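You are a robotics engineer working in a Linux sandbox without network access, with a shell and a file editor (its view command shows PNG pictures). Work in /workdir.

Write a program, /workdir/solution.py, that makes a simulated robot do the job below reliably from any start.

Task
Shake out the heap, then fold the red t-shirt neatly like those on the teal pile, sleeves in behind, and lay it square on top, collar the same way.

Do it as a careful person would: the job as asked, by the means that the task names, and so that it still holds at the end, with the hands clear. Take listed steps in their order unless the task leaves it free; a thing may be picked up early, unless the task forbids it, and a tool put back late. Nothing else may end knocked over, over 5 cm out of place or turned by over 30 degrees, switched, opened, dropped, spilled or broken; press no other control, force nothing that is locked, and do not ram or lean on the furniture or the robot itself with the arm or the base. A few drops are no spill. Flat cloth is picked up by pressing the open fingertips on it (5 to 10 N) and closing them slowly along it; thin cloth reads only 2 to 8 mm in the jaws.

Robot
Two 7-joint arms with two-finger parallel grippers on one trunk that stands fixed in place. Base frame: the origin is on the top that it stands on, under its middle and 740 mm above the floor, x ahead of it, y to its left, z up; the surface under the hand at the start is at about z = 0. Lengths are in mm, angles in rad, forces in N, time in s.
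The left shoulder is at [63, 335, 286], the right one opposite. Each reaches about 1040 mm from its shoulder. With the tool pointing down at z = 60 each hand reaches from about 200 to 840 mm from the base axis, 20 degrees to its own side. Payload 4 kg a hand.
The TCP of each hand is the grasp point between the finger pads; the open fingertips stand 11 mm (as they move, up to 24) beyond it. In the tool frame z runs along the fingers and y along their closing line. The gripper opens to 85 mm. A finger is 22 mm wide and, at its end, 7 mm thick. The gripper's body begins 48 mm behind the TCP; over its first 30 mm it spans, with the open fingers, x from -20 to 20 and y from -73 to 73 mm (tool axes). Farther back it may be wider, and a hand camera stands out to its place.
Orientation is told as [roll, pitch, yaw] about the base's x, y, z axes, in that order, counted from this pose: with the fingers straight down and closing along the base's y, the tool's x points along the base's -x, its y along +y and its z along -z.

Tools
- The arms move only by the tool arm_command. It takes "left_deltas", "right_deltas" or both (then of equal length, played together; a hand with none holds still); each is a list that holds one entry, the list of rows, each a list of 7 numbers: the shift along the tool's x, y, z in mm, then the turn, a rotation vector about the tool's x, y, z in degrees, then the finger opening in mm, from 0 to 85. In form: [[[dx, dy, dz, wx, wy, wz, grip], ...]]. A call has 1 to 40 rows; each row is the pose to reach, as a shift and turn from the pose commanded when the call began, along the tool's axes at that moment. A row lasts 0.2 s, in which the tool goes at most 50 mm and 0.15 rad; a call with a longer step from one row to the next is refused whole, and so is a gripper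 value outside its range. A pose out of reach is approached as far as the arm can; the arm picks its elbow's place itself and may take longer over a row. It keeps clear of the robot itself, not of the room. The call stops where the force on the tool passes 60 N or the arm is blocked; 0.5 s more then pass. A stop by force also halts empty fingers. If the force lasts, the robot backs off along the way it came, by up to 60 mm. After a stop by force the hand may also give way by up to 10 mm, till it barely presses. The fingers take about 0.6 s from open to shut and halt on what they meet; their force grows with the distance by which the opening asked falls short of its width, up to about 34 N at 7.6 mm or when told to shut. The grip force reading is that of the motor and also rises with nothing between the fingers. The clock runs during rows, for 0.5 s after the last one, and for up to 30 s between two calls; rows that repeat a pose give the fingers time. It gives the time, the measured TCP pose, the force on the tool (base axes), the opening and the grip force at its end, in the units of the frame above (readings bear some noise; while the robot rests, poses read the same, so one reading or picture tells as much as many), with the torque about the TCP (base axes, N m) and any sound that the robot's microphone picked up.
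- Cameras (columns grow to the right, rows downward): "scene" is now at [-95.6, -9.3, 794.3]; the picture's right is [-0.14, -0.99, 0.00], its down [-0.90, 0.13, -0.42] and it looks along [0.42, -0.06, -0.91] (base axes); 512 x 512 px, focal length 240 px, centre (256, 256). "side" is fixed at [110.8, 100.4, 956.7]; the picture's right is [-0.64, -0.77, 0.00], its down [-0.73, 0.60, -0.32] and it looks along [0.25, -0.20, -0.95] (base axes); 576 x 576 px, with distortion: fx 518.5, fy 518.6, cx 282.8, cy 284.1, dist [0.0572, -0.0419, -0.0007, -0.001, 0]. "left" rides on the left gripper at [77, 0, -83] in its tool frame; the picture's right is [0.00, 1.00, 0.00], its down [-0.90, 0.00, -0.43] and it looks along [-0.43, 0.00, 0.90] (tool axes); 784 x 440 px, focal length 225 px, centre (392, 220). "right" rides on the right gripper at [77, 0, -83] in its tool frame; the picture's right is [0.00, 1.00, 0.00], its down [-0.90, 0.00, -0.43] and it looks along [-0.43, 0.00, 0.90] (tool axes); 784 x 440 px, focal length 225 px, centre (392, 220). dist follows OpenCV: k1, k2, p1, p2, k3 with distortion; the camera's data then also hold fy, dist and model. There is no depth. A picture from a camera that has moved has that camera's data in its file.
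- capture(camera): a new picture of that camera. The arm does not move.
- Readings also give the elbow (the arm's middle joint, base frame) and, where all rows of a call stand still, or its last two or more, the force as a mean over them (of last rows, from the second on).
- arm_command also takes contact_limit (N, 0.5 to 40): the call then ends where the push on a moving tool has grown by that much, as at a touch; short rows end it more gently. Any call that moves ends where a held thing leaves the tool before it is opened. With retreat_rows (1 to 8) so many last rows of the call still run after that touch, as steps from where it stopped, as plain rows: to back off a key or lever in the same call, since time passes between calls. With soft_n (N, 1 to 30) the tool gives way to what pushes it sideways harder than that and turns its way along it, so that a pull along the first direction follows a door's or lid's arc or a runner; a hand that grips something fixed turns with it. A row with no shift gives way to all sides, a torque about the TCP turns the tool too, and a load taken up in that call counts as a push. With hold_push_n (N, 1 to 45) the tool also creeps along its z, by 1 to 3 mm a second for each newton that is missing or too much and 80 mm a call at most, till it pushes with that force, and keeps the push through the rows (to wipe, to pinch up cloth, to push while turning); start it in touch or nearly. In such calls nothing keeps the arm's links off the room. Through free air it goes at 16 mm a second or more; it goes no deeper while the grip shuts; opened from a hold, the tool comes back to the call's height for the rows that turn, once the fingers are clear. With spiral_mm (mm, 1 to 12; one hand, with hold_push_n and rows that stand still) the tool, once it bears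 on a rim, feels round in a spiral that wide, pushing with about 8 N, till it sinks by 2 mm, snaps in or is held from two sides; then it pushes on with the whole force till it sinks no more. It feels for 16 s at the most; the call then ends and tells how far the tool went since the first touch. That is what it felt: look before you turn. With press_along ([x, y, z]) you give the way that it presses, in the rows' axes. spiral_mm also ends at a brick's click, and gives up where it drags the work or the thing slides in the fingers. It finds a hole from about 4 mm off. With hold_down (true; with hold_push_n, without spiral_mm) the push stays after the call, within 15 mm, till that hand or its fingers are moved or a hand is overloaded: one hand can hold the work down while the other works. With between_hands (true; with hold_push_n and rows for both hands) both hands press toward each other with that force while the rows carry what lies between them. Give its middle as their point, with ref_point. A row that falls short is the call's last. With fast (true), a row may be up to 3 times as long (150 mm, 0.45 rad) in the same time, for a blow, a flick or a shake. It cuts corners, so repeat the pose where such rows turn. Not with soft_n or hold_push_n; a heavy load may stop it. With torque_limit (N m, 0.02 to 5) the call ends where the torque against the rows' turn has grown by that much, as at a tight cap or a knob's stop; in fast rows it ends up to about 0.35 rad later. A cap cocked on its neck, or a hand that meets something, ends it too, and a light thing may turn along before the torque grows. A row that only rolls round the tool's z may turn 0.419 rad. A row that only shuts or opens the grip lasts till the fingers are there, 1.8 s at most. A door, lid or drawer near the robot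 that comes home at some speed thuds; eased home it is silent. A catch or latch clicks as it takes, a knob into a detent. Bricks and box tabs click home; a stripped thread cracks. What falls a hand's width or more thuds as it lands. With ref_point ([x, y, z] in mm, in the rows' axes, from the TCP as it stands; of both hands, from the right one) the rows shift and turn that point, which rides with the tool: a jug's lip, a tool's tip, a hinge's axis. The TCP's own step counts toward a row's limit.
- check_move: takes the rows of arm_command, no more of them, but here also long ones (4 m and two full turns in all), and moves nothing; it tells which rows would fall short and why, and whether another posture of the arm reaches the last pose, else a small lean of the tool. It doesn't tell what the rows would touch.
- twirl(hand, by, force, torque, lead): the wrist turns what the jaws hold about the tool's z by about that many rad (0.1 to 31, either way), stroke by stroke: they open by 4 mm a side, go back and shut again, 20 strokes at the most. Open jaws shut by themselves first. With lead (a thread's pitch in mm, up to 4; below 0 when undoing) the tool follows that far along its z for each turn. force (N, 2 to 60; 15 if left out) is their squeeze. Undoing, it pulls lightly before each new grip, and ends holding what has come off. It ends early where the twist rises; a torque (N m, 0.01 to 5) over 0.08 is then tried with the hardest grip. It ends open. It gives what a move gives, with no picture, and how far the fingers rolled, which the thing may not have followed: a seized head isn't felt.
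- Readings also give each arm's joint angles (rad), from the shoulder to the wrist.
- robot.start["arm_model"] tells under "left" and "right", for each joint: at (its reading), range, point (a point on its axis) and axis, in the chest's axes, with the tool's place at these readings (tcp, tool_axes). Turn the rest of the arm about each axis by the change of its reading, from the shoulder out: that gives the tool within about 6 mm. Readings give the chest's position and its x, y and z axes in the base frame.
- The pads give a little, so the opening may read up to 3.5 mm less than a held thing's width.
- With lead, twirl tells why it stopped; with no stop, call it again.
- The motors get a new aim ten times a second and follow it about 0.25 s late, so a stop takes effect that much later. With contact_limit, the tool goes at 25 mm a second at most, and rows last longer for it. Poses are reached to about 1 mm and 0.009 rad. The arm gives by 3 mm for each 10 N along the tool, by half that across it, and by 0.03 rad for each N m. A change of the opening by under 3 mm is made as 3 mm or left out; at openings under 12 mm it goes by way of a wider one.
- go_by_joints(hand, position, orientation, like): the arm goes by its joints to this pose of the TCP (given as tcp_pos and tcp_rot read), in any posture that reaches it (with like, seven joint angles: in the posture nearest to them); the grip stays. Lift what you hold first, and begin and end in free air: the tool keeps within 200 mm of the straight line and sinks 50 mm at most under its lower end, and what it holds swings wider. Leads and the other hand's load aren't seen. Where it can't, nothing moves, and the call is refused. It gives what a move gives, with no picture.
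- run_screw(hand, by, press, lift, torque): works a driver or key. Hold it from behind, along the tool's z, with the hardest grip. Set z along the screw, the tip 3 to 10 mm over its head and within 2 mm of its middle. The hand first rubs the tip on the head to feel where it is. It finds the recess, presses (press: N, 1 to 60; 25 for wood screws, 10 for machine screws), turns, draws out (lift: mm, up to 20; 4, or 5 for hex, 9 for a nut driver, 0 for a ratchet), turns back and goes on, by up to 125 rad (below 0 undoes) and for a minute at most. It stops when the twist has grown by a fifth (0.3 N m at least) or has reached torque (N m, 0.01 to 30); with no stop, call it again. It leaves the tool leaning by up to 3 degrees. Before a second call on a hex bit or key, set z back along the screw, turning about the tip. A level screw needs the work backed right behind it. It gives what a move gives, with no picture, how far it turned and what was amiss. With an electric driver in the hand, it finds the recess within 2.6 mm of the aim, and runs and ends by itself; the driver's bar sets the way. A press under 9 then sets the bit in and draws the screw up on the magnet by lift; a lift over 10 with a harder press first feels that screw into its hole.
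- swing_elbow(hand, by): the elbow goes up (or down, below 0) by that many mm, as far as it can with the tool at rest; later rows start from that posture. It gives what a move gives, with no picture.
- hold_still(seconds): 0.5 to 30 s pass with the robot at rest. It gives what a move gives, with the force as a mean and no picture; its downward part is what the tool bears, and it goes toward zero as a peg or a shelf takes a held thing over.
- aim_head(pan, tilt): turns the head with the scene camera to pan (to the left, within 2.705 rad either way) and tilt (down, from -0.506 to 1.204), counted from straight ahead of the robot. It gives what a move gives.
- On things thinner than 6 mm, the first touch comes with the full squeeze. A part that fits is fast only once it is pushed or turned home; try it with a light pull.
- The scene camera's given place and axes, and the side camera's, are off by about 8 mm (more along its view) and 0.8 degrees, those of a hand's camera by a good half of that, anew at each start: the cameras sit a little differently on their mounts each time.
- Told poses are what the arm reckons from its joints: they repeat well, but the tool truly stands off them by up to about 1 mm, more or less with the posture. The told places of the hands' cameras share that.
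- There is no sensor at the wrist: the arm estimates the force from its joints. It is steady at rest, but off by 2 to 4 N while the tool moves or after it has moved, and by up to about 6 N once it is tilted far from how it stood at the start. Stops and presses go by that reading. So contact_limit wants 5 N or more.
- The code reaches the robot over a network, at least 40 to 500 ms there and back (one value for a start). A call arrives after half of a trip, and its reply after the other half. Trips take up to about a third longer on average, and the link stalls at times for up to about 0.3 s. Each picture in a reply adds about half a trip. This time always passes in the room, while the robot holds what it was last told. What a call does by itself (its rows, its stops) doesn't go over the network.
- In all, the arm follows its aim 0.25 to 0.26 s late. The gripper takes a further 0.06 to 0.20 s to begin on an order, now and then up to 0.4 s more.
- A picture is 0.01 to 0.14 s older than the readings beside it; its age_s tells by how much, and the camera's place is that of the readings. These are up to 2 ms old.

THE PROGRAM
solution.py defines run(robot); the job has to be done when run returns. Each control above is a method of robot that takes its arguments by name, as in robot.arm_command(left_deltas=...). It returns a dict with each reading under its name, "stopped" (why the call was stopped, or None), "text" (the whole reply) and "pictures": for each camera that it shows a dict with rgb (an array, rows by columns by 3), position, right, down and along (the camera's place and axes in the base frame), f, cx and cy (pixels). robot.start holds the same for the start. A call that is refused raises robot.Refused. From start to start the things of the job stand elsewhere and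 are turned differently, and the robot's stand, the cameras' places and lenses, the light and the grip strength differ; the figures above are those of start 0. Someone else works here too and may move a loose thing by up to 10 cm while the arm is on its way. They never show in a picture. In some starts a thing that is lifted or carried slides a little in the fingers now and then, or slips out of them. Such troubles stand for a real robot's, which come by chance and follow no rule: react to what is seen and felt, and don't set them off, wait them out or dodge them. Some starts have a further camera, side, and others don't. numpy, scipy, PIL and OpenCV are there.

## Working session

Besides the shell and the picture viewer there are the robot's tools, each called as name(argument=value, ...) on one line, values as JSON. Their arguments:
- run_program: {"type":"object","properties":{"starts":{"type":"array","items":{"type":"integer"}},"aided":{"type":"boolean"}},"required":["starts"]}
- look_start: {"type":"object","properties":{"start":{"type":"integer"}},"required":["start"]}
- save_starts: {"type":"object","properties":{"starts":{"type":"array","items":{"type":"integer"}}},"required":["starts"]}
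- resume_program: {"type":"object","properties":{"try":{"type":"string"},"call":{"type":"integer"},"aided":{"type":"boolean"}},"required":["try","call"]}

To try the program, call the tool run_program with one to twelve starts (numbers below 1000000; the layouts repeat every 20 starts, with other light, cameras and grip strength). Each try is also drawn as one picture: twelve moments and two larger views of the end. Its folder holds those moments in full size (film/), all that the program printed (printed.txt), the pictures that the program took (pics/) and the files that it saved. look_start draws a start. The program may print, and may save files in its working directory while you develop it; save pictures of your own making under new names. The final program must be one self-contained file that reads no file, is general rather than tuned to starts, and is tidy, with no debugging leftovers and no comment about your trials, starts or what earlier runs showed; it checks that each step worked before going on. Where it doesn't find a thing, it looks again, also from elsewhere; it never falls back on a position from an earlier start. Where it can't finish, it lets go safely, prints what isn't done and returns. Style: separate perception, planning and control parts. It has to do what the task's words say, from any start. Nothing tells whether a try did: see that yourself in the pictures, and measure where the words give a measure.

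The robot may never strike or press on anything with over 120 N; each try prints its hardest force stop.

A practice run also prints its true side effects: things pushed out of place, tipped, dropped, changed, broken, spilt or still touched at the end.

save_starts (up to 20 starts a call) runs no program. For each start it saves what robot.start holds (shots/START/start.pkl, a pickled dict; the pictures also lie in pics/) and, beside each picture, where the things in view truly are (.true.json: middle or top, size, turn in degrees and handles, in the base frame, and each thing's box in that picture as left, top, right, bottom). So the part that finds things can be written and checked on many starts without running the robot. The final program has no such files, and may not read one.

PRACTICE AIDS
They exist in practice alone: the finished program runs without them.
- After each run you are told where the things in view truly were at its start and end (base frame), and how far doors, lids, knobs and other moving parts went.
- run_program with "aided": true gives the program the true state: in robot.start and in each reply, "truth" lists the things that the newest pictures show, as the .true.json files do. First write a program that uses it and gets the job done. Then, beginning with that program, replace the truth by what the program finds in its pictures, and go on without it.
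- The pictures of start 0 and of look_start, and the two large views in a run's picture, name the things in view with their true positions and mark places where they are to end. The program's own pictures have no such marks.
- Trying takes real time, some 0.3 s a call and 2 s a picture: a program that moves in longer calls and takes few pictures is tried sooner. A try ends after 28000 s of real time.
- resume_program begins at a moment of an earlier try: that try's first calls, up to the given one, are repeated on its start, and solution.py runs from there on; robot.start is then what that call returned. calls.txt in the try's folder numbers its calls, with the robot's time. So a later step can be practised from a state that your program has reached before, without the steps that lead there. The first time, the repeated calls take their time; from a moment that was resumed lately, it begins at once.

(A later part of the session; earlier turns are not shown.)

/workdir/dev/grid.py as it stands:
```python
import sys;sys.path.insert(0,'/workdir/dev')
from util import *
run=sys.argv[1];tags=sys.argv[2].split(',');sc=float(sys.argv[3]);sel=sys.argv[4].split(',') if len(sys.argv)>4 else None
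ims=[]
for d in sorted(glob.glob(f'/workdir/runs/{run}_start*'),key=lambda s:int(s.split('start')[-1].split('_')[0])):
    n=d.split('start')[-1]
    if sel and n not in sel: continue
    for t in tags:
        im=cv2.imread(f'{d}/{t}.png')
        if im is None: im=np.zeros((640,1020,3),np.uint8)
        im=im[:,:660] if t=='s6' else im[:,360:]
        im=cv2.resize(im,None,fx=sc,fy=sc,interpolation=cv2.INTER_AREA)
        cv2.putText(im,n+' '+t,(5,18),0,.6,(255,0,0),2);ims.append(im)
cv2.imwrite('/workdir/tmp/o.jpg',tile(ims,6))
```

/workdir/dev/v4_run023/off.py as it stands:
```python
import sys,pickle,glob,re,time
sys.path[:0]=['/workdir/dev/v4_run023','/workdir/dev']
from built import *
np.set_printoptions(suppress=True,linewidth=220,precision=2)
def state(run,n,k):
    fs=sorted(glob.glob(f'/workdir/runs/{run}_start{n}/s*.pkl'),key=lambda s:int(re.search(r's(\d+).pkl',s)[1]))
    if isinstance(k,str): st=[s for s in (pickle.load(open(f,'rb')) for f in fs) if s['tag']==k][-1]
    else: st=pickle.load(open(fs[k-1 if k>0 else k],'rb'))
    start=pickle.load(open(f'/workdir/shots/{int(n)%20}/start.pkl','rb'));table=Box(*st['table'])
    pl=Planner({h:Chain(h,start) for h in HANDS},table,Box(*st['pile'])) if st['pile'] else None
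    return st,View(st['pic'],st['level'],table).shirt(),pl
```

```bash
cd /workdir/dev/v4 && cat e_control.py f_task.py
```

```text
# ======================================================================================================================
# Control
# ======================================================================================================================

DOWN = np.diag([-1., 1., -1.])
UP = np.array([0, 0, 1., 0, 0, 0])
PINCH_FORCE, LEAST_THICKNESS = 7., .6


class Arms:
    """Moves the arms, and raises Trouble where a move or a pinch fails."""

    def __init__(self, robot):
        self.robot, self.state = robot, robot.start
        self.chains = {hand: Chain(hand, robot.start) for hand in HANDS}
        self.opening = {hand: min(85., self.state[hand + '_grip_width']) for hand in HANDS}
        self.at = {hand: self.measured_stance(hand) for hand in HANDS}

    def measured(self, hand):
        turn = Rotation.from_euler('xyz', self.state[hand + '_tcp_rot']).as_matrix()
        return np.array(self.state[hand + '_tcp_pos'], float), turn @ DOWN

    def measured_stance(self, hand):
        tcp, axes = self.measured(hand)
        fingers = axes[:, 2]
        lean = unit(fingers[:2]) * np.arccos(np.clip(-fingers[2], -1, 1))
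        yaw = azimuth(Rotation.from_rotvec([-lean[1], lean[0], 0]).apply(axes[:, 0]))
        tip = tcp + TIP * fingers
        return np.r_[tip, outward(hand, tip) + wrap(yaw - outward(hand, tip)), lean]

    def halt(self, hands):
        self.at.update({hand: self.measured_stance(hand) for hand in hands})
        raise Trouble(self.state['stopped'] or 'a hand fell short of its aim')

    def go_by_joints(self, hand, goal, angles):
        tcp, axes = tool_pose(goal)
        self.state = self.robot.go_by_joints(hand=hand, position=tcp.tolist(), like=angles.tolist(),
                                             orientation=Rotation.from_matrix(axes @ DOWN).as_euler('xyz').tolist())
        self.at[hand] = goal.copy()
        if self.state['stopped'] or norm(self.measured(hand)[0] - tcp) > 15:
            self.halt([hand])

    def travel(self, goals, postures=None):
        """Takes the named hands to their stances through free air and parks the others."""
        goals = {**PARK, **goals}
        postures = postures or {hand: self.chains[hand].postures(goals[hand], [0.])[0] for hand in HANDS}
        for attempt in range(6):
            now = {hand: np.array(self.state[hand + '_joint angles']) for hand in HANDS}
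            try:
                for move in plan_travel(self.chains, now, {hand: (goals[hand], postures[hand]) for hand in HANDS})[attempt]:
                    self.go_by_joints(*move)
                return
            except self.robot.Refused:
                continue
        raise Trouble('the arms found no clear way')

    def send(self, rows, opening=None, **options):
        """Plays rows of stances, in as many calls as it takes."""
        count = len(next(iter(rows.values())))
        openings = {hand: np.broadcast_to(self.opening[hand] if opening is None else opening, count) for hand in rows}
        for first in range(0, count, 40):
            part, deltas = slice(first, first + 40), {}
            for hand, path in rows.items():
                (tcp, axes), (base, base_axes) = tool_pose(path[part]), tool_pose(self.at[hand])
                turns = np.degrees(Rotation.from_matrix(base_axes.T @ axes).as_rotvec())
                deltas[hand + '_deltas'] = [np.c_[(tcp - base) @ base_axes, turns, openings[hand][part]].tolist()]
            try:
                self.state = self.robot.arm_command(**deltas, **options)
            except self.robot.Refused as refusal:
                raise Trouble(str(refusal))
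            astray = bool(self.state['stopped']) or 'out of reach' in self.state['text']
            for hand, path in rows.items():
                self.at[hand], self.opening[hand] = path[part][-1].copy(), float(openings[hand][part][-1])
                (tcp, axes), (aim, aim_axes) = self.measured(hand), tool_pose(self.at[hand])
                if 'hold_push_n' in options:
                    self.at[hand][:3] += aim_axes[:, 2] * ((tcp - aim) @ aim_axes[:, 2] + 2)
                elif norm(tcp - aim) > 15 or Rotation.from_matrix(axes.T @ aim_axes).magnitude() > .1:
                    astray = True
                elif norm(np.array(self.state[hand + '_wrist_force'])) < 4:
                    self.at[hand][:3] += (tcp - aim) / 2
            if astray:
                self.halt(rows)

    def follow(self, paths, step=45., **options):
        rows = densify({hand: np.vstack([self.at[hand], path]) for hand, path in paths.items()}, step)
        self.send({hand: path[1:] for hand, path in rows.items()}, **options)

    def stay(self, hands, openings, **options):
        self.send({hand: np.array([self.at[hand]] * len(openings)) for hand in hands}, openings, **options)

    def check_hold(self, hands):
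        if any(self.state[hand + '_grip_width'] < LEAST_THICKNESS for hand in hands):
            raise Trouble('the fingers hold no cloth')

    def pinch(self, spots, opening, thickness):
        """Presses the open fingertips on the cloth and closes them along it."""
        self.follow({hand: [spot + thickness * UP] for hand, spot in spots.items()}, 30, opening=opening)
        self.stay(spots, [opening] * 2, hold_push_n=PINCH_FORCE)
        self.stay(spots, [opening, 0], hold_push_n=PINCH_FORCE)
        self.send({hand: self.at[hand] + np.outer([4, 5, 6], UP) for hand in spots})
        self.check_hold(spots)

    def perform(self, plan):
        gesture, (paths, postures, marks, _) = plan.gesture, plan.motion
        pause, last = marks[gesture.shake_at or 0], marks[-2]
        self.travel({hand: path[0] for hand, path in paths.items()}, postures)
        self.pinch({hand: path[1] for hand, path in paths.items()}, gesture.opening, gesture.thickness)
        if gesture.shake_at:
            self.follow({hand: path[2:pause + 1] for hand, path in paths.items()})
            swing = np.r_[unit(sum(path[last, :2] - path[pause, :2] for path in paths.values())), 0, 0, 0, 0]
            self.send({hand: path[pause] + np.outer([60, -10, 60, -10, 60, 0, 0], swing) for hand, path in paths.items()}, fast=True)
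            self.check_hold(paths)
        self.follow({hand: path[pause + 1:last + 1] for hand, path in paths.items()}, gesture.step)
        self.send({hand: path[last] + np.outer([0, 0, .3, 1], path[-2] - path[last]) for hand, path in paths.items()},
                  max(32., gesture.opening - 4))
        self.follow({hand: path[-1:] for hand, path in paths.items()})

    def let_go(self, ground):
        """Lowers what the hands hold, opens them and lifts them clear."""
        def lower(hand):
            now = self.at[hand]
            if self.opening[hand] == 0 and self.state[hand + '_grip_width'] > LEAST_THICKNESS and now[2] > ground(now[:2]) + 45:
                return lean_to_reach(hand, stance(now, ground(now[:2]) + 40, now[3])[None])
            return now[None]

        for step in (lambda: self.follow({hand: lower(hand) for hand in HANDS}),
                     lambda: self.stay(HANDS, [40] * 3),
                     lambda: self.follow({hand: [self.at[hand] + max(0, 150 - self.at[hand][2]) * UP] for hand in HANDS})):
            try:
                step()
            except Trouble:
                continue

    def photograph(self, centre, height):
        """A picture from a hand's camera straight above a point."""
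        hand, goal = viewpoint(centre, height)
        self.travel({hand: goal})
        self.stay([hand], [85] * 2)
        return self.robot.capture(camera=hand)['pictures'][hand]


# ======================================================================================================================
# The job
# ======================================================================================================================

ROUNDS, SHAKES, ATTEMPTS = 4, 14, 3
LOOKOUTS = np.array([(400., 0.), (380., 330.), (380., -330.)])
ALIGNMENT = 21.
SETBACKS = (Trouble, ValueError, IndexError)


class Job:
    def __init__(self, robot):
        self.robot, self.arms = robot, Arms(robot)
        self.table = self.planner = self.shirt = None
        self.undone = 'the shirt and the pile have not been found'

    def look_for(self, thing, centre, height, level):
        """Looks from above, and again from elsewhere, till all of a thing is seen: (its shape, the view)."""
        lookouts, found = list(LOOKOUTS), None
        for attempt in range(6):
            if centre is None and not lookouts:
                break
            centre = lookouts.pop(0) if centre is None else centre
            try:
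                view = View(self.arms.photograph(centre, min(height + 50 * attempt, 560)), level, self.table)
            except Trouble:
                self.arms.let_go(lambda point: PILE_HEIGHT)
                centre = None
                continue
            shape = thing(view)
            if shape:
                found = shape, view
                if attempt > 2 or not shape.cut_off and norm(shape.centre - centre) < 100:
                    break
            centre = shape and shape.centre
        if not found:
            raise Trouble(f'the {thing.__name__} is nowhere to be seen')
        return found

    def look_at_shirt(self, centre, height=510., level=4.):
        self.shirt, view = self.look_for(View.shirt, centre, height, level)
        return view

    def look_at_pile(self, centre):
        shape, _ = self.look_for(View.pile, centre, 380., 30.)
        return as_pile(shape), shape.centre

    def survey(self):
        """Finds the table, the pile and the heap."""
        picture = self.robot.start['pictures']['scene']
        scene = View(picture, 0.)
        self.table = find_table(scene)
        if self.table.size.min() < 600:
            self.arms.travel({})
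            self.robot.aim_head(pan=0, tilt=1.1)
            picture = self.robot.capture(camera='scene')['pictures']['scene']
            scene = View(picture, 0.)
            self.table = find_table(scene)
        glimpse = View(picture, 20., self.table)
        heap, teal = glimpse.shirt(), glimpse.pile()
        centre = teal and teal.centre
        for offset in ((0, 0), (60, 0), (0, -60 * np.sign(centre[1] if teal else 1))):
            pile, centre = self.look_at_pile(centre if centre is None else centre + offset)
            if pile:
                break
        else:
            raise Trouble('the collar of the pile cannot be made out')
        self.table = find_table(scene, self.look_at_shirt(heap and heap.centre))
        self.planner = Planner(self.arms.chains, self.table, pile)

    def attempt(self, plan):
        """Carries out a plan and tells whether that went well; lets go if it did not."""
        if plan is None:
            raise Trouble('the hands cannot reach the shirt')
        try:
            self.arms.perform(plan)
        except Trouble:
            self.arms.let_go(self.planner.ground)
            self.planner.misses = (self.planner.misses + 1) % ATTEMPTS
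            return False
        self.planner.misses = 0
        return True

    def shake_out(self):
        self.undone = 'the shirt is not shaken out, folded or laid on the pile'
        history = []
        for _ in range(SHAKES):
            plan = self.planner.open_further(self.shirt, history)
            self.look_at_shirt(plan.gesture.centre if self.attempt(plan) else self.shirt.centre)
            if not self.planner.misses:
                history.append(plan.gesture)
            sheet = as_flat(self.shirt)
            if sheet and plan.gesture.name != 'turn':
                return sheet
        raise Trouble('the shirt does not lie flat')

    def fold(self, sheet, planning, before, after, height=510., level=4.):
        """Makes one fold and checks it; tries again as long as the shirt lies as it did before."""
        for _ in range(ATTEMPTS):
            plan = planning(sheet)
            done = self.attempt(plan)
            self.look_at_shirt(plan.gesture.centre if done else sheet.centre, height, level)
            folded = after(self.shirt, plan.gesture.angle)
            if folded:
                return folded
            sheet = before(self.shirt, sheet.angle)
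            if not sheet:
                break
        raise Trouble('a fold did not come out neat')

    def stack(self, bundle):
        """Lays the bundle on the pile and checks it; tries again as long as it lies neatly beside the pile."""
        self.undone = 'the folded shirt does not lie square on the pile'
        for _ in range(ATTEMPTS):
            pile = self.planner.pile = self.look_at_pile(self.planner.pile.frame[:2])[0] or self.planner.pile
            if self.attempt(self.planner.stack(bundle)):
                view = self.look_at_shirt(pile.frame[:2], 440., PILE_HEIGHT + 15)
                bundle = as_bundle(self.shirt, pile.frame[2])
                if bundle and misalignment(bundle, pile, view) < ALIGNMENT:
                    return
                break
            self.look_at_shirt(bundle.centre, 400., 15.)
            bundle = as_bundle(self.shirt, bundle.angle)
            if not bundle or pile.distance(self.shirt.outline).min() < 0:
                break
        raise Trouble('the shirt did not stay neat and square')

    def fold_and_stack(self):
        sheet = self.shake_out()
        self.undone = 'the shirt is not folded neatly or laid on the pile'
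        sheet = self.fold(sheet, self.planner.fold_first_side, as_flat, as_half)
        sheet = self.fold(sheet, self.planner.fold_second_side, as_half, as_strip)
        self.stack(self.fold(sheet, self.planner.fold_across, as_strip, as_bundle, 400., 15.))

    def carry_out(self):
        self.survey()
        for remaining in reversed(range(ROUNDS)):
            try:
                return self.fold_and_stack()
            except SETBACKS:
                if not remaining:
                    raise


def run(robot):
    job = Job(robot)
    try:
        job.carry_out()
        print('The red t-shirt lies folded on the pile.')
    except SETBACKS as trouble:
        job.arms.let_go(lambda point: PILE_HEIGHT)
        print(f'Not done: {job.undone} ({trouble}).')
```

```bash
cd /workdir/dev/v4 && cat dbg.py; echo ------; cat opts.py; echo -----; cat off.py; echo ----; cat ends.py; echo ----; cat mock.py; echo; echo ---; cat build.py; cat ../v3/grid.py
```

```text
import sys,os,time,pickle,traceback,builtins,re,json
np.set_printoptions(suppress=True,linewidth=250,precision=1)
_f=open('log.txt','w')
def log(*a): _f.write(' '.join(str(x) for x in a)+'\n');_f.flush()
class D: top={'centre':0,'yaw':0};n=0;t={};piles=[];im=None;tag='start';cpu=time.process_time();robot=None
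NO=int(re.search(r'start(\d+)',os.getcwd())[1])
class Spy:
    def __init__(s,r): s.r=r;s.Refused=r.Refused;s.start=r.start;s.truth(r.start)
    def truth(s,r):
        for t in r.get('truth',[]) or []:
            if 'neck' in t: D.t=t
            elif t['centre'][2]>25: D.top=t
    def __getattr__(s,name):
        def call(**k):
            t0=time.time();cpu=time.process_time()-D.cpu
            try: st=getattr(s.r,name)(**k)
            except s.Refused as e: log('   REFUSED',name,e);raise
            finally: D.cpu=time.process_time()
            s.truth(st)
            if name=='capture': log('  #%d capture cpu %.1f'%(s.r._n-1,cpu));return st
            log('  #%d %s/%s cpu %.1f real %.0f clk %.1f'%(s.r._n-1,name[:3],[f.name for f in traceback.extract_stack()[:-1] if f.name not in('send','follow','stay')][-1],cpu,time.time()-t0,st['clock']),st['stopped'] and 'STOPPED '+st['stopped'] or '',*['%s %s F%s w%s'%(h[0],[round(x) for x in st[h+'_tcp_pos']],[round(x) for x in st[h+'_wrist_force']],st[h+'_grip_width']) for h in HANDS])
            for l in st['text'].split('\n'):
                if not l.startswith(('left_','right_','clock','chest','head')) and 'allow a turn' not in l: log('      !',l)
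            return st
        return call
def _tinit(s,m): Exception.__init__(s,m);log('TROUBLE',m)
Trouble.__init__=_tinit
def all(x):
    x=tuple(x);f=sys._getframe(1)
    if f.f_code.co_name.startswith('as_'):
        S=f.f_locals['sheet'];sh=f.f_locals['shape']
        log('CHECK',f.f_code.co_name,''.join('01'[bool(v)] for v in x),'L %.0f w %.0f %.0f %.0f over %.0f'%(S.length,S.width(45,120),S.width(150,-30),S.width(-80,-25),S.overhang()),'em',None if sh.emblem is None else local(S.frame,sh.emblem),'sq %.2f'%(sh.squared(S.angle)-S.angle),'bot',np.array([S.bottom(a)-S.length for a in(-125,-100,-70,70,100,125)]).round())
    return builtins.all(x)
_look=Job.look_for
def look_for(s,thing,centre,height,level,*a,**k):
    photo=s.arms.photograph
    def keep(*a,**k): D.pic=photo(*a,**k);return D.pic
    s.arms.photograph=keep
    try: shape,view=_look(s,thing,centre,height,level,*a,**k)
    finally: del s.arms.photograph
    c=shape.centre;t=D.t
    g=np.stack(np.meshgrid(np.arange(c[0]+300,c[0]-300,-1.)[:600],np.arange(c[1]+300,c[1]-300,-1.)[:600],[level],indexing='ij'),-1)[:,:,0]
    if thing is View.shirt:
        D.c=c;D.n+=1;D.im=cv2.remap(D.pic['rgb'],(project(D.pic,g)-.5).astype(np.float32),None,cv2.INTER_CUBIC)[:,:,::-1].copy()
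        cv2.putText(D.im,'%s z%d o%.2f'%(D.tag,t.get('top_z',0),t.get('lies_open',0)),(5,590),0,1.1,(255,0,0),2);cv2.imwrite('s%d.png'%D.n,D.im)
        col=shape.collar()
        log('LOOK s%d #%d'%(D.n,s.robot.r._n-1),D.tag,'c',c.round(),'area %.2f em %.2f cut %d collar %s hem %d'%(shape.area/SHIRT_AREA,shape.emblem_share,shape.cut_off,None if col is None else int(norm(place(col,(0,27))-t.get('neck',[0,0])[:2])),shape.hem() is not None),'open',t.get('lies_open'),'z',t.get('top_z'),'teal',getattr(D,'top',{}).get('centre'))
        log('   truth',json.dumps({k:t.get(k) for k in('own_corners','neck','corners')}))
        pickle.dump(dict(pic=D.pic,level=level,table=s.table and tuple(s.table),pile=s.planner and tuple(s.planner.pile),truth=t,tag=D.tag,centre=c,angle=getattr(D,'angle',0),call=s.robot.r._n-1),open('s%d.pkl'%D.n,'wb'))
    else: log('PILE',as_pile(shape),getattr(D,'top',None))
    return shape,view
Job.look_for=look_for
_perform=Arms.perform
def perform(s,plan):
    g=plan.gesture;D.tag=g.name;D.angle=g.angle
    log('GESTURE',g.name,'#%d'%(s.robot.r._n-1),''.join(h[0] for h in plan.motion.paths),'cost %.0f motion %.0f'%(plan.cost,plan.motion.cost),'grips',g.tracks[:,0,:2].round().tolist(),'to',g.centre.round(),round(np.degrees(wrap(g.angle))))
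    if D.im is not None:
        px=lambda P:np.stack([D.c[1]+300-P[...,1],D.c[0]+300-P[...,0]],-1).astype(np.int32)
        for tr in g.tracks:
            cv2.circle(D.im,px(tr[0]).tolist(),6,(255,0,0),-1)
            if g.name in('stack','second side','cross fold'): cv2.polylines(D.im,[px(tr)],False,(255,0,0),1)
        cv2.imwrite('s%d.png'%D.n,D.im)
    try: _perform(s,plan)
    except Trouble: D.tag+='!';raise
Arms.perform=perform
_mis=misalignment
def misalignment(b,p,v): m=_mis(b,p,v);log('MISALIGN %.0f'%m,'teal %.0f'%np.sort(b.box().distance(GRID[v.teal]))[:-30].max(initial=0),'off',local(p.frame,b.box().frame[:2]),'%.2f'%wrap(b.angle-p.frame[2]),b.box().size,p.size,D.top['centre'],D.top['yaw']);return m
_run=run
def resume(robot,folder,n):
    st=pickle.load(open(f'/workdir/runs/{folder}/s{n}.pkl','rb'))
    robot.start={**pickle.load(open('/workdir/shots/%d/start.pkl'%(NO%20),'rb')),**robot.start}
    job=Job(robot);job.table=Box(*st['table']);job.planner=Planner(job.arms.chains,job.table,Box(*st['pile']))
    D.tag=st['tag'];D.angle=st['angle'];D.pic=st['pic'];D.t=st['truth']
    job.arms.photograph=lambda *a,**k:st['pic']
    job.look_at_shirt(st['centre'],510.,st['level'])
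    return job,st
def run(robot):
    robot=Spy(robot)
    try: main(robot)
    except Exception: log('CRASH',traceback.format_exc())
    log('END')
main=_run
exec(open('/workdir/dev/v4/opts.py').read())
------
def pop():
    import fcntl
    with open('/workdir/tmp/queue.txt','r+') as f:
        fcntl.flock(f,fcntl.LOCK_EX);L=f.read().strip().split('\n');f.seek(0);f.truncate();f.write('\n'.join(L[1:]))
    log('VARIANT',L[0],time.ctime());return eval('dict(%s)'%L[0])
def cross(pl,sheet,inset=19,op=40.,plean=.1,elean=.5,goal=-12,z=28,rise=.8,step=32.,side=21):
    offsets = SIDES * (sheet.width(45, 80) / 2 - side)
    grips = np.array([(a, sheet.top(a) + inset) for a in offsets + sheet.middle(45, 80)])
    goals = np.c_[grips[:, 0] - sheet.middle(45, 110) + sheet.middle(-90, -25), 2 * FOLDED_LENGTH + goal - grips[:, 1]]
    tracks = turn_over(place(sheet.frame, grips), place(sheet.frame, goals), [sheet.angle + PI / 2] * 2, [z, z], rise, elean)
    tracks[:, 0, 4:] = plean * heading(sheet.angle)
    return [Gesture('cross fold', tracks, place(sheet.frame, (0, sheet.length * .76)), sheet.angle + PI, op, 8., step=step)]
def main(robot):
    P=pop();job,st=resume(robot,P.get('run','032_start34'),P.get('s',6));pl=job.planner;sheet=as_strip(job.shirt,st['angle']);A=job.arms
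    plan=pl.cheapest(cross(pl,sheet,**P.get('g',{})));g=plan.gesture;paths,postures,marks,_=plan.motion;last=marks[-2]
    log(''.join(paths),[(p[[1,last],4:]@heading(sheet.angle)).round(2).tolist() for p in paths.values()],plan.cost)
    D.tag='cross fold';D.angle=g.angle
    def peek():
        if P.get('peek'):
            for h in HANDS: robot.capture(camera=h)
    A.travel({h:p[0] for h,p in paths.items()},postures)
    A.pinch({h:p[1] for h,p in paths.items()},g.opening,g.thickness);peek()
    A.follow({h:p[2:last+1] for h,p in paths.items()},g.step);peek()
    fw=np.r_[heading(sheet.angle),0,0,0,0]
    if 'rel' in P:
        R=np.array(P['rel'],float)
        A.send({h:p[last]+np.outer(R[:,0],fw)+np.outer(R[:,1],UP) for h,p in paths.items()},R[:,2]);peek()
        A.follow({h:[A.at[h]+80*UP] for h in paths})
    else:
        A.send({h:p[last]+np.outer([0,0,.3,1],p[-2]-p[last]) for h,p in paths.items()},36.);peek()
        A.follow({h:p[-1:] for h,p in paths.items()})
    job.look_at_shirt(g.centre,400.,15.);as_bundle(job.shirt,g.angle);log(time.ctime())
-----
import sys,pickle,glob,re,time
sys.path[:0]=['/workdir/dev/v4','/workdir/dev']
from built import *
np.set_printoptions(suppress=True,linewidth=220,precision=2)
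def state(run,n,k):
    fs=sorted(glob.glob(f'/workdir/runs/{run}_start{n}/s*.pkl'),key=lambda s:int(re.search(r's(\d+).pkl',s)[1]))
    if isinstance(k,str): st=[s for s in (pickle.load(open(f,'rb')) for f in fs) if s['tag']==k][-1]
    else: st=pickle.load(open(fs[k-1 if k>0 else k],'rb'))
    start=pickle.load(open(f'/workdir/shots/{int(n)%20}/start.pkl','rb'));table=Box(*st['table'])
    pl=Planner({h:Chain(h,start) for h in HANDS},table,Box(*st['pile'])) if st['pile'] else None
    return st,View(st['pic'],st['level'],table).shirt(),pl
def looks(run,tag):
    for d in sorted(glob.glob(f'/workdir/runs/{run}_start*')):
        n=d.split('start')[-1];fs=sorted(glob.glob(d+'/s*.pkl'),key=lambda s:int(re.search(r's(\d+).pkl',s)[1]))
        for k,f in enumerate(fs):
            if pickle.load(open(f,'rb'))['tag'] in tag.split(','): yield n,k+1
----
import sys;sys.path.insert(0,'/workdir/dev')
from util import *
import re
run=sys.argv[1];tags=tuple(sys.argv[2].split(','));sel=sys.argv[3].split(',') if len(sys.argv)>3 else None
ims=[]
for d in sorted(glob.glob(f'/workdir/runs/{run}_start*'),key=lambda s:int(s.split('start')[-1].split('_')[0])):
    n=d.split('start')[-1]
    if sel and n not in sel: continue
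    fs=sorted(glob.glob(d+'/s*.pkl'),key=lambda s:int(re.search(r's(\d+).pkl',s)[1]))
    for k,f in enumerate(fs):
        st=pickle.load(open(f,'rb'));c=st['centre'];a=st['angle'];u=np.array([np.cos(a),np.sin(a)]);v=np.array([-u[1],u[0]])
        if not st['tag'].startswith(tags): continue
        if st['tag']=='stack': c=st['pile'][0][:2]
        I,J=np.meshgrid(np.arange(-160,160,1.),np.arange(-160,160,1.),indexing='ij');P=c+I[...,None]*u+J[...,None]*v
        im=cv2.remap(st['pic']['rgb'],(project(st['pic'],np.dstack([P,np.full(I.shape,st['level'])]))-.5).astype(np.float32),None,cv2.INTER_CUBIC)[:,:,::-1].copy()
        if st['tag']=='stack':
            w,l=(st['pile'][1]/2).astype(int);cv2.rectangle(im,(160-w,160-l),(160+w,160+l),(255,255,0),1)
        cv2.putText(im,'%s.%d %s z%d'%(n,k+1,st['tag'],st['truth'].get('top_z',0)),(5,18),0,.6,(255,0,0),2);ims.append(im)
cv2.imwrite('/workdir/tmp/o.jpg',tile(ims,6),[cv2.IMWRITE_JPEG_QUALITY,88])
----
import sys,os,pickle,glob,json,time,numpy as np,cv2
sys.path[:0]=['/workdir/dev/v4','/workdir/dev']
import built as B
from built import *
np.set_printoptions(suppress=True,linewidth=200,precision=2)
n=int(sys.argv[1]);sys.path.append('/workdir/dev/v3');from piles import PILES
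R0=np.diag([-1.,1,-1])
def ori(r=0,p=0,y=0): return Rotation.from_euler('xyz',[r,p,y]).as_matrix()@R0
def rpy(R): return [float(a) for a in Rotation.from_matrix(R@R0).as_euler('xyz')]
H=[(0,14),(30,10),(53,0),(63,14),(90,26),(140,40),(240,110),(205,190),(158,175),(158,430)]
FLAT=np.array(H+[(-a,d) for a,d in H[:0:-1]],float)
def clip(P,lo,hi,L=999): return np.c_[np.clip(P[:,0],lo,hi),np.minimum(P[:,1],L)]
class M:
    class Refused(Exception): pass
    def __init__(s):
        s.start=pickle.load(open(f'/workdir/shots/{n}/start.pkl','rb'));s.st=dict(s.start);s._n=1;s.st['text']='';s.st['stopped']=None
        T=json.load(open(f'/workdir/shots/{n}/pics/000_scene.true.json'))['things'];s.table=find_table(View(s.start['pictures']['scene'],0.))
        t=([t for t in T if 'neck' not in t and t['centre'][2]>25]+[dict(centre=PILES.get(n,(345,420,90))[:2],yaw=PILES.get(n,(0,0,90))[2])])[0];s.pile=shifted(np.r_[t['centre'][:2],np.radians(t['yaw']-90)],(0,-108))
        s.shape=np.array([t for t in T if 'neck' in t][0]['corners'])[:,:2];s.em=None;s.rows=0;s.joints=0
    def aim_head(s,**k): return s.st
    def go_by_joints(s,hand,position,orientation,like):
        s.joints+=1;s.st=dict(s.st);s.st[hand+'_tcp_pos']=position;s.st[hand+'_tcp_rot']=orientation;s.st[hand+'_joint angles']=like;return s.st
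    def arm_command(s,**k):
        s.st=dict(s.st)
        for h in('left','right'):
            if h+'_deltas' in k:
                r=np.array(k[h+'_deltas'][0]);d=np.diff(np.vstack([np.zeros(7),r]),axis=0);Rr=Rotation.from_rotvec(np.radians(np.vstack([np.zeros(3),r[:,3:6]])))
                f=3 if k.get('fast') else 1
                assert np.linalg.norm(d[:,:3],axis=1).max()<=50*f and (Rr[:-1].inv()*Rr[1:]).magnitude().max()<=.15*f,(d,)
                Q=ori(*s.st[h+'_tcp_rot']);p0=np.array(s.st[h+'_tcp_pos']);s.st[h+'_tcp_pos']=(p0+Q@r[-1,:3]).tolist();s.st[h+'_tcp_rot']=rpy(Q@Rr[-1].as_matrix())
                q=np.array([s.st[h+'_joint angles']]);c=Chain(h,s.start)
                for row,R in zip(r,Rr[1:]):
                    for _ in range(2): q=c.step(q,p0+Q@row[:3],Q@R.as_matrix())
                s.st[h+'_joint angles']=q[0].tolist();s.st[h+'_grip_width']=max(3.,r[-1,6])
        s.rows+=len(r)
        return s.st
    def capture(s,camera):
        if camera=='scene': return s.start
        im=np.zeros((1600,1600,3),np.uint8);im[:]=(120,90,60)
        px=lambda P:np.round(np.stack([800-P[:,1],1100-P[:,0]],-1)).astype(np.int32)
        cv2.fillPoly(im,[px(place(s.table.frame,rectangle(s.table.size[0]/2,-s.table.size[1]/2,s.table.size[1]/2)))],(200,200,200))
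        cv2.fillPoly(im,[px(place(s.pile,clip(FLAT,-90,90,216)))],(40,140,140))
        cv2.fillPoly(im,[px(s.shape)],(200,70,60))
        if s.em is not None: cv2.circle(im,px(s.em[None])[0].tolist(),33,(240,200,40),-1)
        return {'pictures':{camera:dict(rgb=im,position=np.array([300,0,1e5]),right=np.array([0,-1.,0]),down=np.array([-1.,0,0]),along=np.array([0,0,-1.]),f=1e5,cx=800,cy=800)}}
m=M();old=B.Arms.perform;t0=time.process_time()
def perform(self,plan):
    global t0
    g=plan.gesture;r0,j0=m.rows,m.joints;t=time.process_time()-t0;old(self,plan);t0=time.process_time()
    print('%-12s cpu %4.1f cost %5.0f motion %5.0f hands %-10s centre %s angle %4.0f rows %d joints %d'%(g.name,t,plan.cost,plan.motion.cost,''.join(h[0] for h in plan.motion.paths),g.centre.round(),np.degrees(wrap(g.angle)),m.rows-r0,m.joints-j0))
    f=np.r_[g.centre,g.angle];m.em=None
    if g.name=='draw': m.shape=place(f,[(0,260),(60,0),(0,-220),(-50,0)])
    elif g.name=='stretch': m.shape=place(f,[(240,-145),(0,150),(-240,-145)])
    elif g.name=='corners': m.shape=place(shifted(f,(0,-220)),clip(FLAT,-170,170,350))
    elif g.name=='spread': f=shifted(f,(0,-215));m.shape=place(f,FLAT);m.em=place(f,(0,150))
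    elif g.name=='first side':
        side=np.sign(local(f,g.tracks[:,-1,:2].mean(0))[0])*-1;m.f=f=shifted(f,(-side*60,-215));m.shape=place(f,clip(FLAT,-92,999)*[side,1])
    elif g.name=='second side': m.shape=place(m.f,clip(FLAT,-92,92))
    elif g.name=='cross fold': f=shifted(m.f,(0,430),PI);m.shape=place(f,clip(FLAT,-92,92,215));m.em=place(f,(0,145))
    elif g.name=='stack': f=m.pile;m.shape=place(f,clip(FLAT,-92,92,215));m.em=place(f,(0,145))
    if g.name not in('draw','stretch','corners'): pass
    cv2.polylines(pic,[px(m.shape)],True,(0,0,255),1)
    for tr in g.tracks:
        if g.name in('first side','stack','second side','cross fold'): cv2.polylines(pic,[px(tr)],False,{'f':(255,0,0),'s':(0,160,0),'c':(0,0,0)}[g.name[0]],1)
px=lambda P:np.round(np.stack([800-P[:,1],950-P[:,0]],-1)/3).astype(np.int32)
pic=cv2.resize(m.capture('left')['pictures']['left']['rgb'][150:1250,:,::-1],None,fx=1/3,fy=1/3)
B.Arms.perform=perform
B.ROUNDS=1
print('START',n,m.table.frame,m.table.size,m.pile)
B.run(m)
cv2.imwrite(f'/workdir/tmp/mock{n}.png',pic)

---
import sys,glob,os
d='/workdir/dev/v4/'
src=''.join(open(f).read() for f in sorted(glob.glob(d+'[a-g]_*.py'))).rstrip('\n')+'\n'
open(d+'built.py','w').write(src)
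if len(sys.argv)>1:
    open('/workdir/solution.py','w').write(src+(open(d+'debug.py').read() if sys.argv[1]=='debug' else ''))
import sys;sys.path.insert(0,'/workdir/dev')
from util import *
run=sys.argv[1];sc=float(sys.argv[2]);n=int(sys.argv[3]);sel=sys.argv[4].split(',') if len(sys.argv)>4 and sys.argv[4]!='-' else None
first=int(sys.argv[5]) if len(sys.argv)>5 else 1
ims=[]
for d in sorted(glob.glob(f'/workdir/runs/{run}_start*'),key=lambda s:int(s.split('start')[-1].split('_')[0])):
    k=d.split('start')[-1]
    if sel and k not in sel: continue
    for t in range(first,60):
        if not os.path.exists(f'{d}/s{t}.png'): break
        im=cv2.resize(cv2.imread(f'{d}/s{t}.png'),None,fx=sc,fy=sc,interpolation=cv2.INTER_AREA)
        cv2.putText(im,'%s.%d'%(k,t),(5,18),0,.6,(255,0,0),2);ims.append(im)
cv2.imwrite('/workdir/tmp/o.jpg',tile(ims,n),[cv2.IMWRITE_JPEG_QUALITY,85])
```

```bash
cd /workdir/dev/v4 && rm -f /workdir/tmp/o.jpg && python3 ends.py 032 cross,stack && cp /workdir/tmp/o.jpg /workdir/tmp/o1.jpg && for d in /workdir/runs/032_start*; do echo "$(basename $d): $(grep '^GESTURE' $d/log.txt | awk '{print $2}' | tr '\n' ' ')"; done
```

```text
032_start21: draw stretch spread turn spread first second cross draw draw stretch spread turn spread hem first second cross stack 
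032_start22: draw stretch draw stretch draw stretch corners spread hem spread first draw stretch corners corners spread turn corners hem first 
032_start25: draw stretch spread spread hem first second cross draw draw stretch hem first second cross stack 
032_start26: draw stretch turn spread first second cross stack draw stretch draw stretch corners turn spread first second cross 
032_start28: draw stretch draw stretch turn turn spread first second cross stack draw draw stretch spread spread hem first second cross stack 
032_start29: draw stretch turn spread hem spread hem spread draw stretch draw stretch draw stretch draw stretch draw stretch draw stretch 
032_start31: draw stretch spread corners first second cross stack draw draw draw stretch draw stretch spread turn spread first second cross stack 
032_start32: draw stretch turn spread hem first second cross draw draw stretch spread turn spread hem first second cross 
032_start33: draw stretch turn spread hem first second cross stack draw stretch draw stretch draw stretch draw stretch draw stretch 
032_start34: draw stretch hem first second cross draw draw stretch corners hem first second cross stack 
032_start35: draw stretch spread first second cross stack draw stretch corners turn spread hem first 
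032_start36: draw stretch turn turn spread first second cross stack draw stretch draw stretch draw stretch draw stretch draw stretch 
```

View /workdir/tmp/o1.jpg

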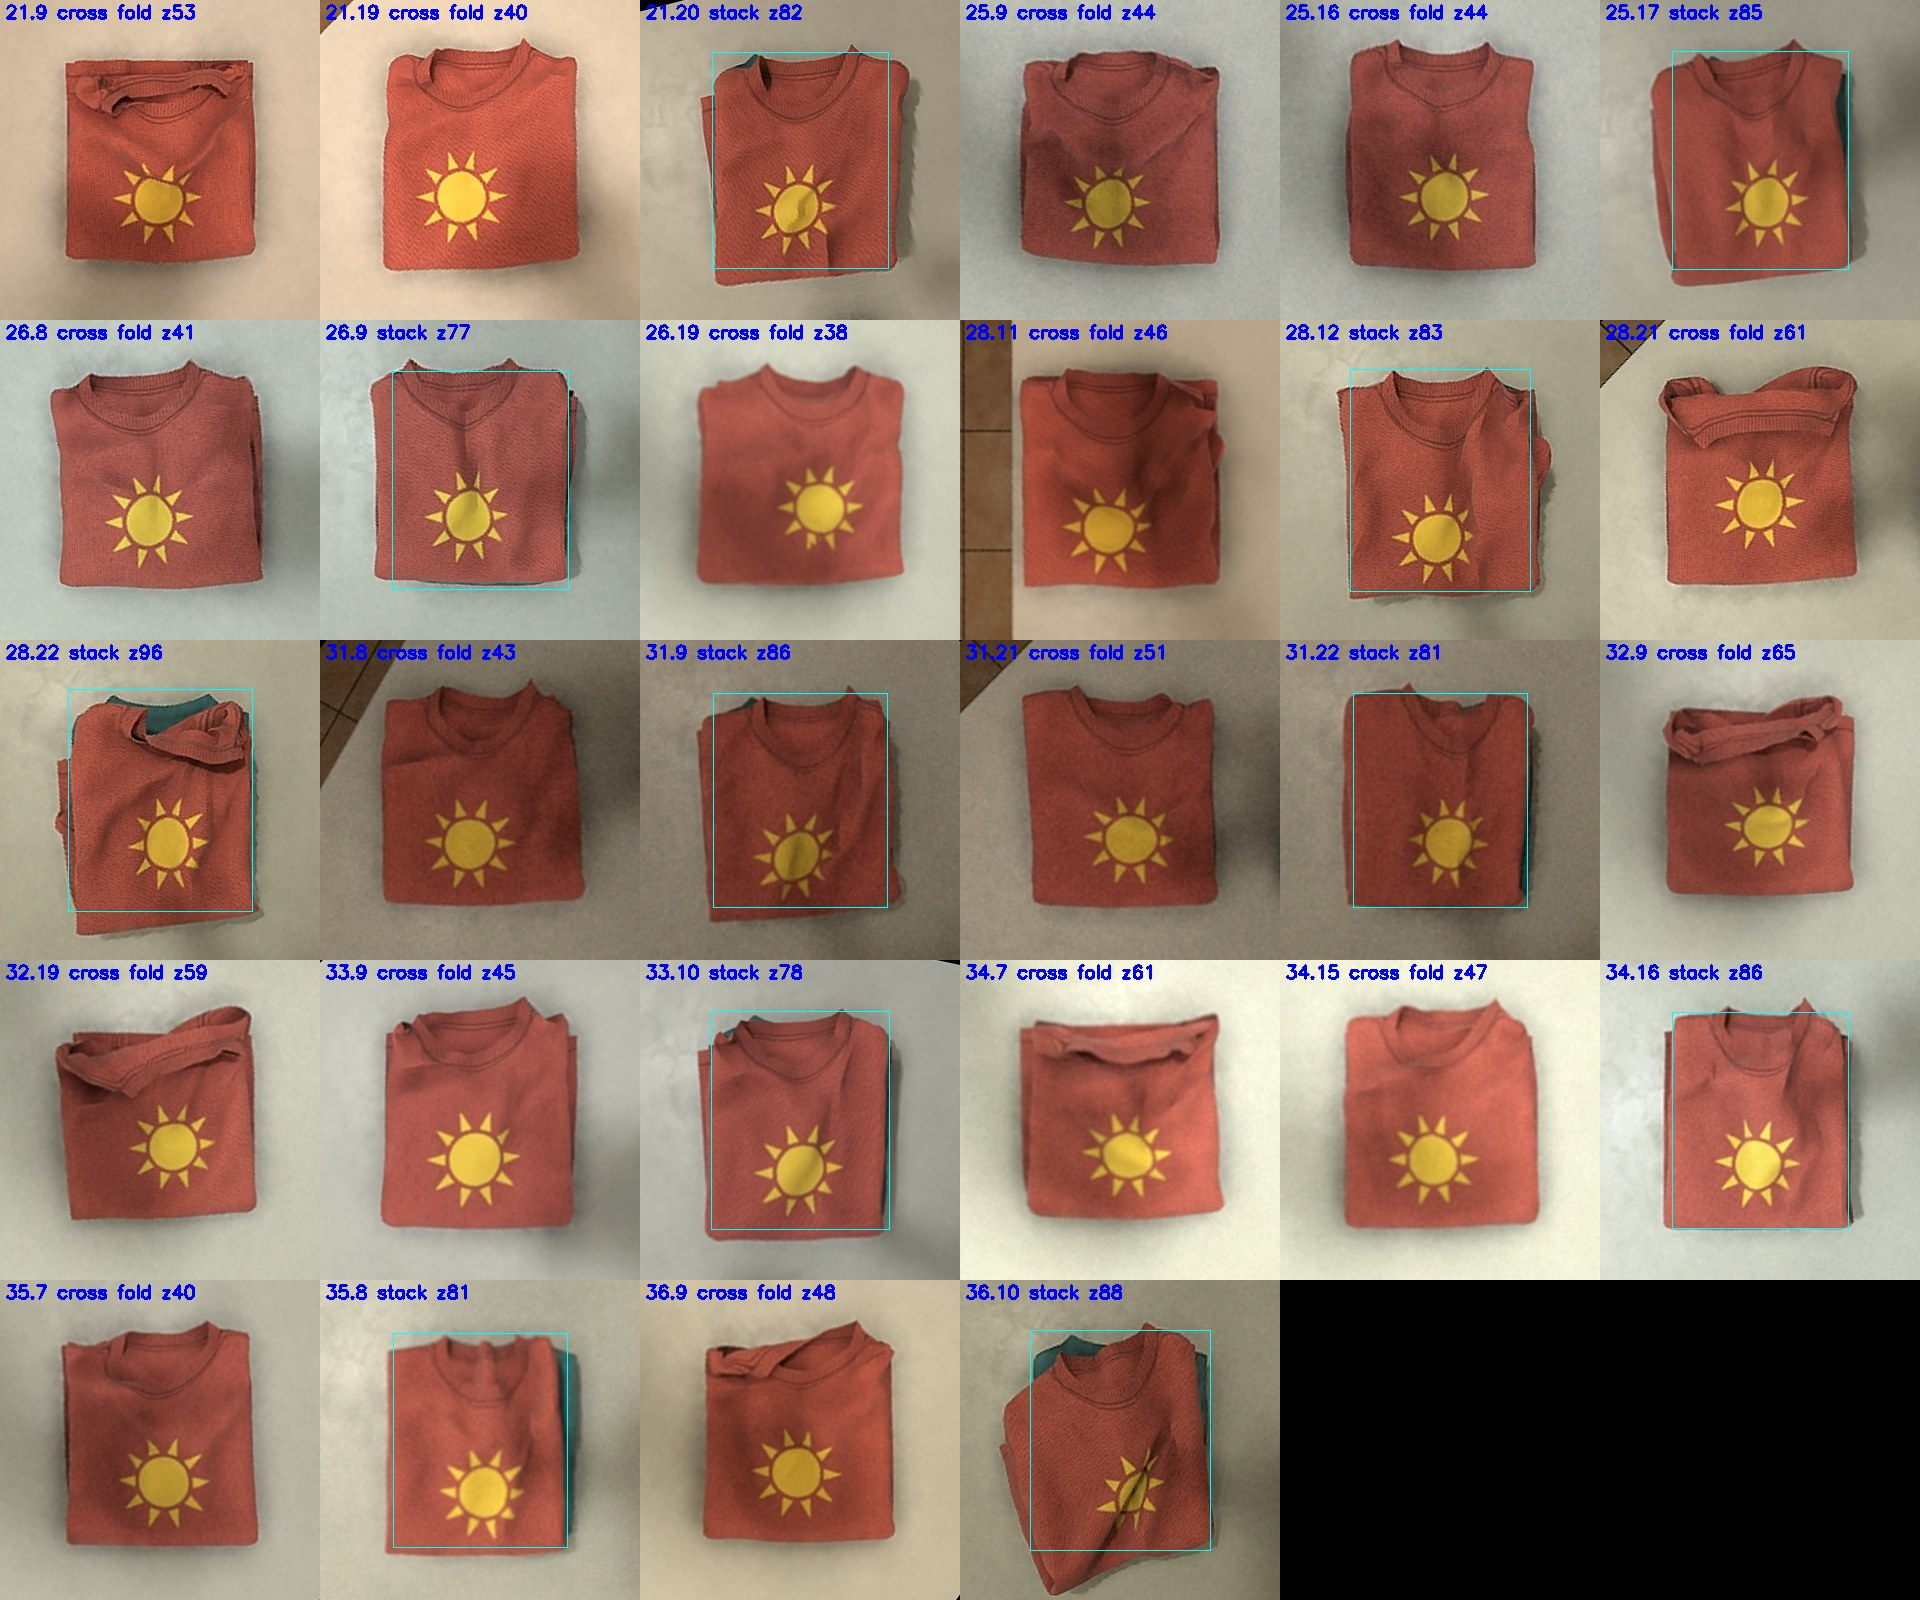

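```bash
cd /workdir/dev/v4 && rm -f /workdir/tmp/o.jpg && python3 ../v3/grid.py 032 0.36 10 29,33,36,22 && cp /workdir/tmp/o.jpg /workdir/tmp/o1.jpg; grep -h MISAL /workdir/runs/032_start*/log.txt
```

```text
MISALIGN 270 teal 270 off [-11.4   2.5] 0.10 [184.2 228.6] [177.4 218.8] [343.0, 420.0, 31.0] 72.0
MISALIGN 248 teal 248 off [ -7.6 -10.1] -0.03 [190.8 218.2] [177.4 219.3] [341.0, 447.0, 31.0] 86.0
MISALIGN 179 teal 179 off [1.5 2.7] 0.04 [189.7 221.7] [181.3 222.9] [463.0, -319.0, 31.0] -26.0
MISALIGN 24 teal 4 off [-6.  11.6] 0.10 [184.  224.5] [185.  222.9] [465.0, -320.0, 31.0] -25.0
MISALIGN 246 teal 246 off [-2.9  4.4] 0.08 [187.3 218.7] [175.6 215.5] [440.0, -305.0, 31.0] -33.0
MISALIGN 265 teal 265 off [-5.1 -2.3] -0.03 [180.1 218.5] [175.5 215.7] [446.0, -310.0, 31.0] -33.0
MISALIGN 247 teal 247 off [-5.3  4.6] 0.01 [178.9 224.4] [178.8 219.3] [295.0, -421.0, 31.0] -99.0
MISALIGN 319 teal 319 off [-3.  -4.3] 0.00 [181.6 222.1] [176.4 217.8] [348.0, 349.0, 31.0] 64.0
MISALIGN 307 teal 307 off [-5.2  5.8] 0.02 [170.9 213.7] [174.4 215.4] [331.0, 423.0, 31.0] 97.0
```

View /workdir/tmp/o1.jpg

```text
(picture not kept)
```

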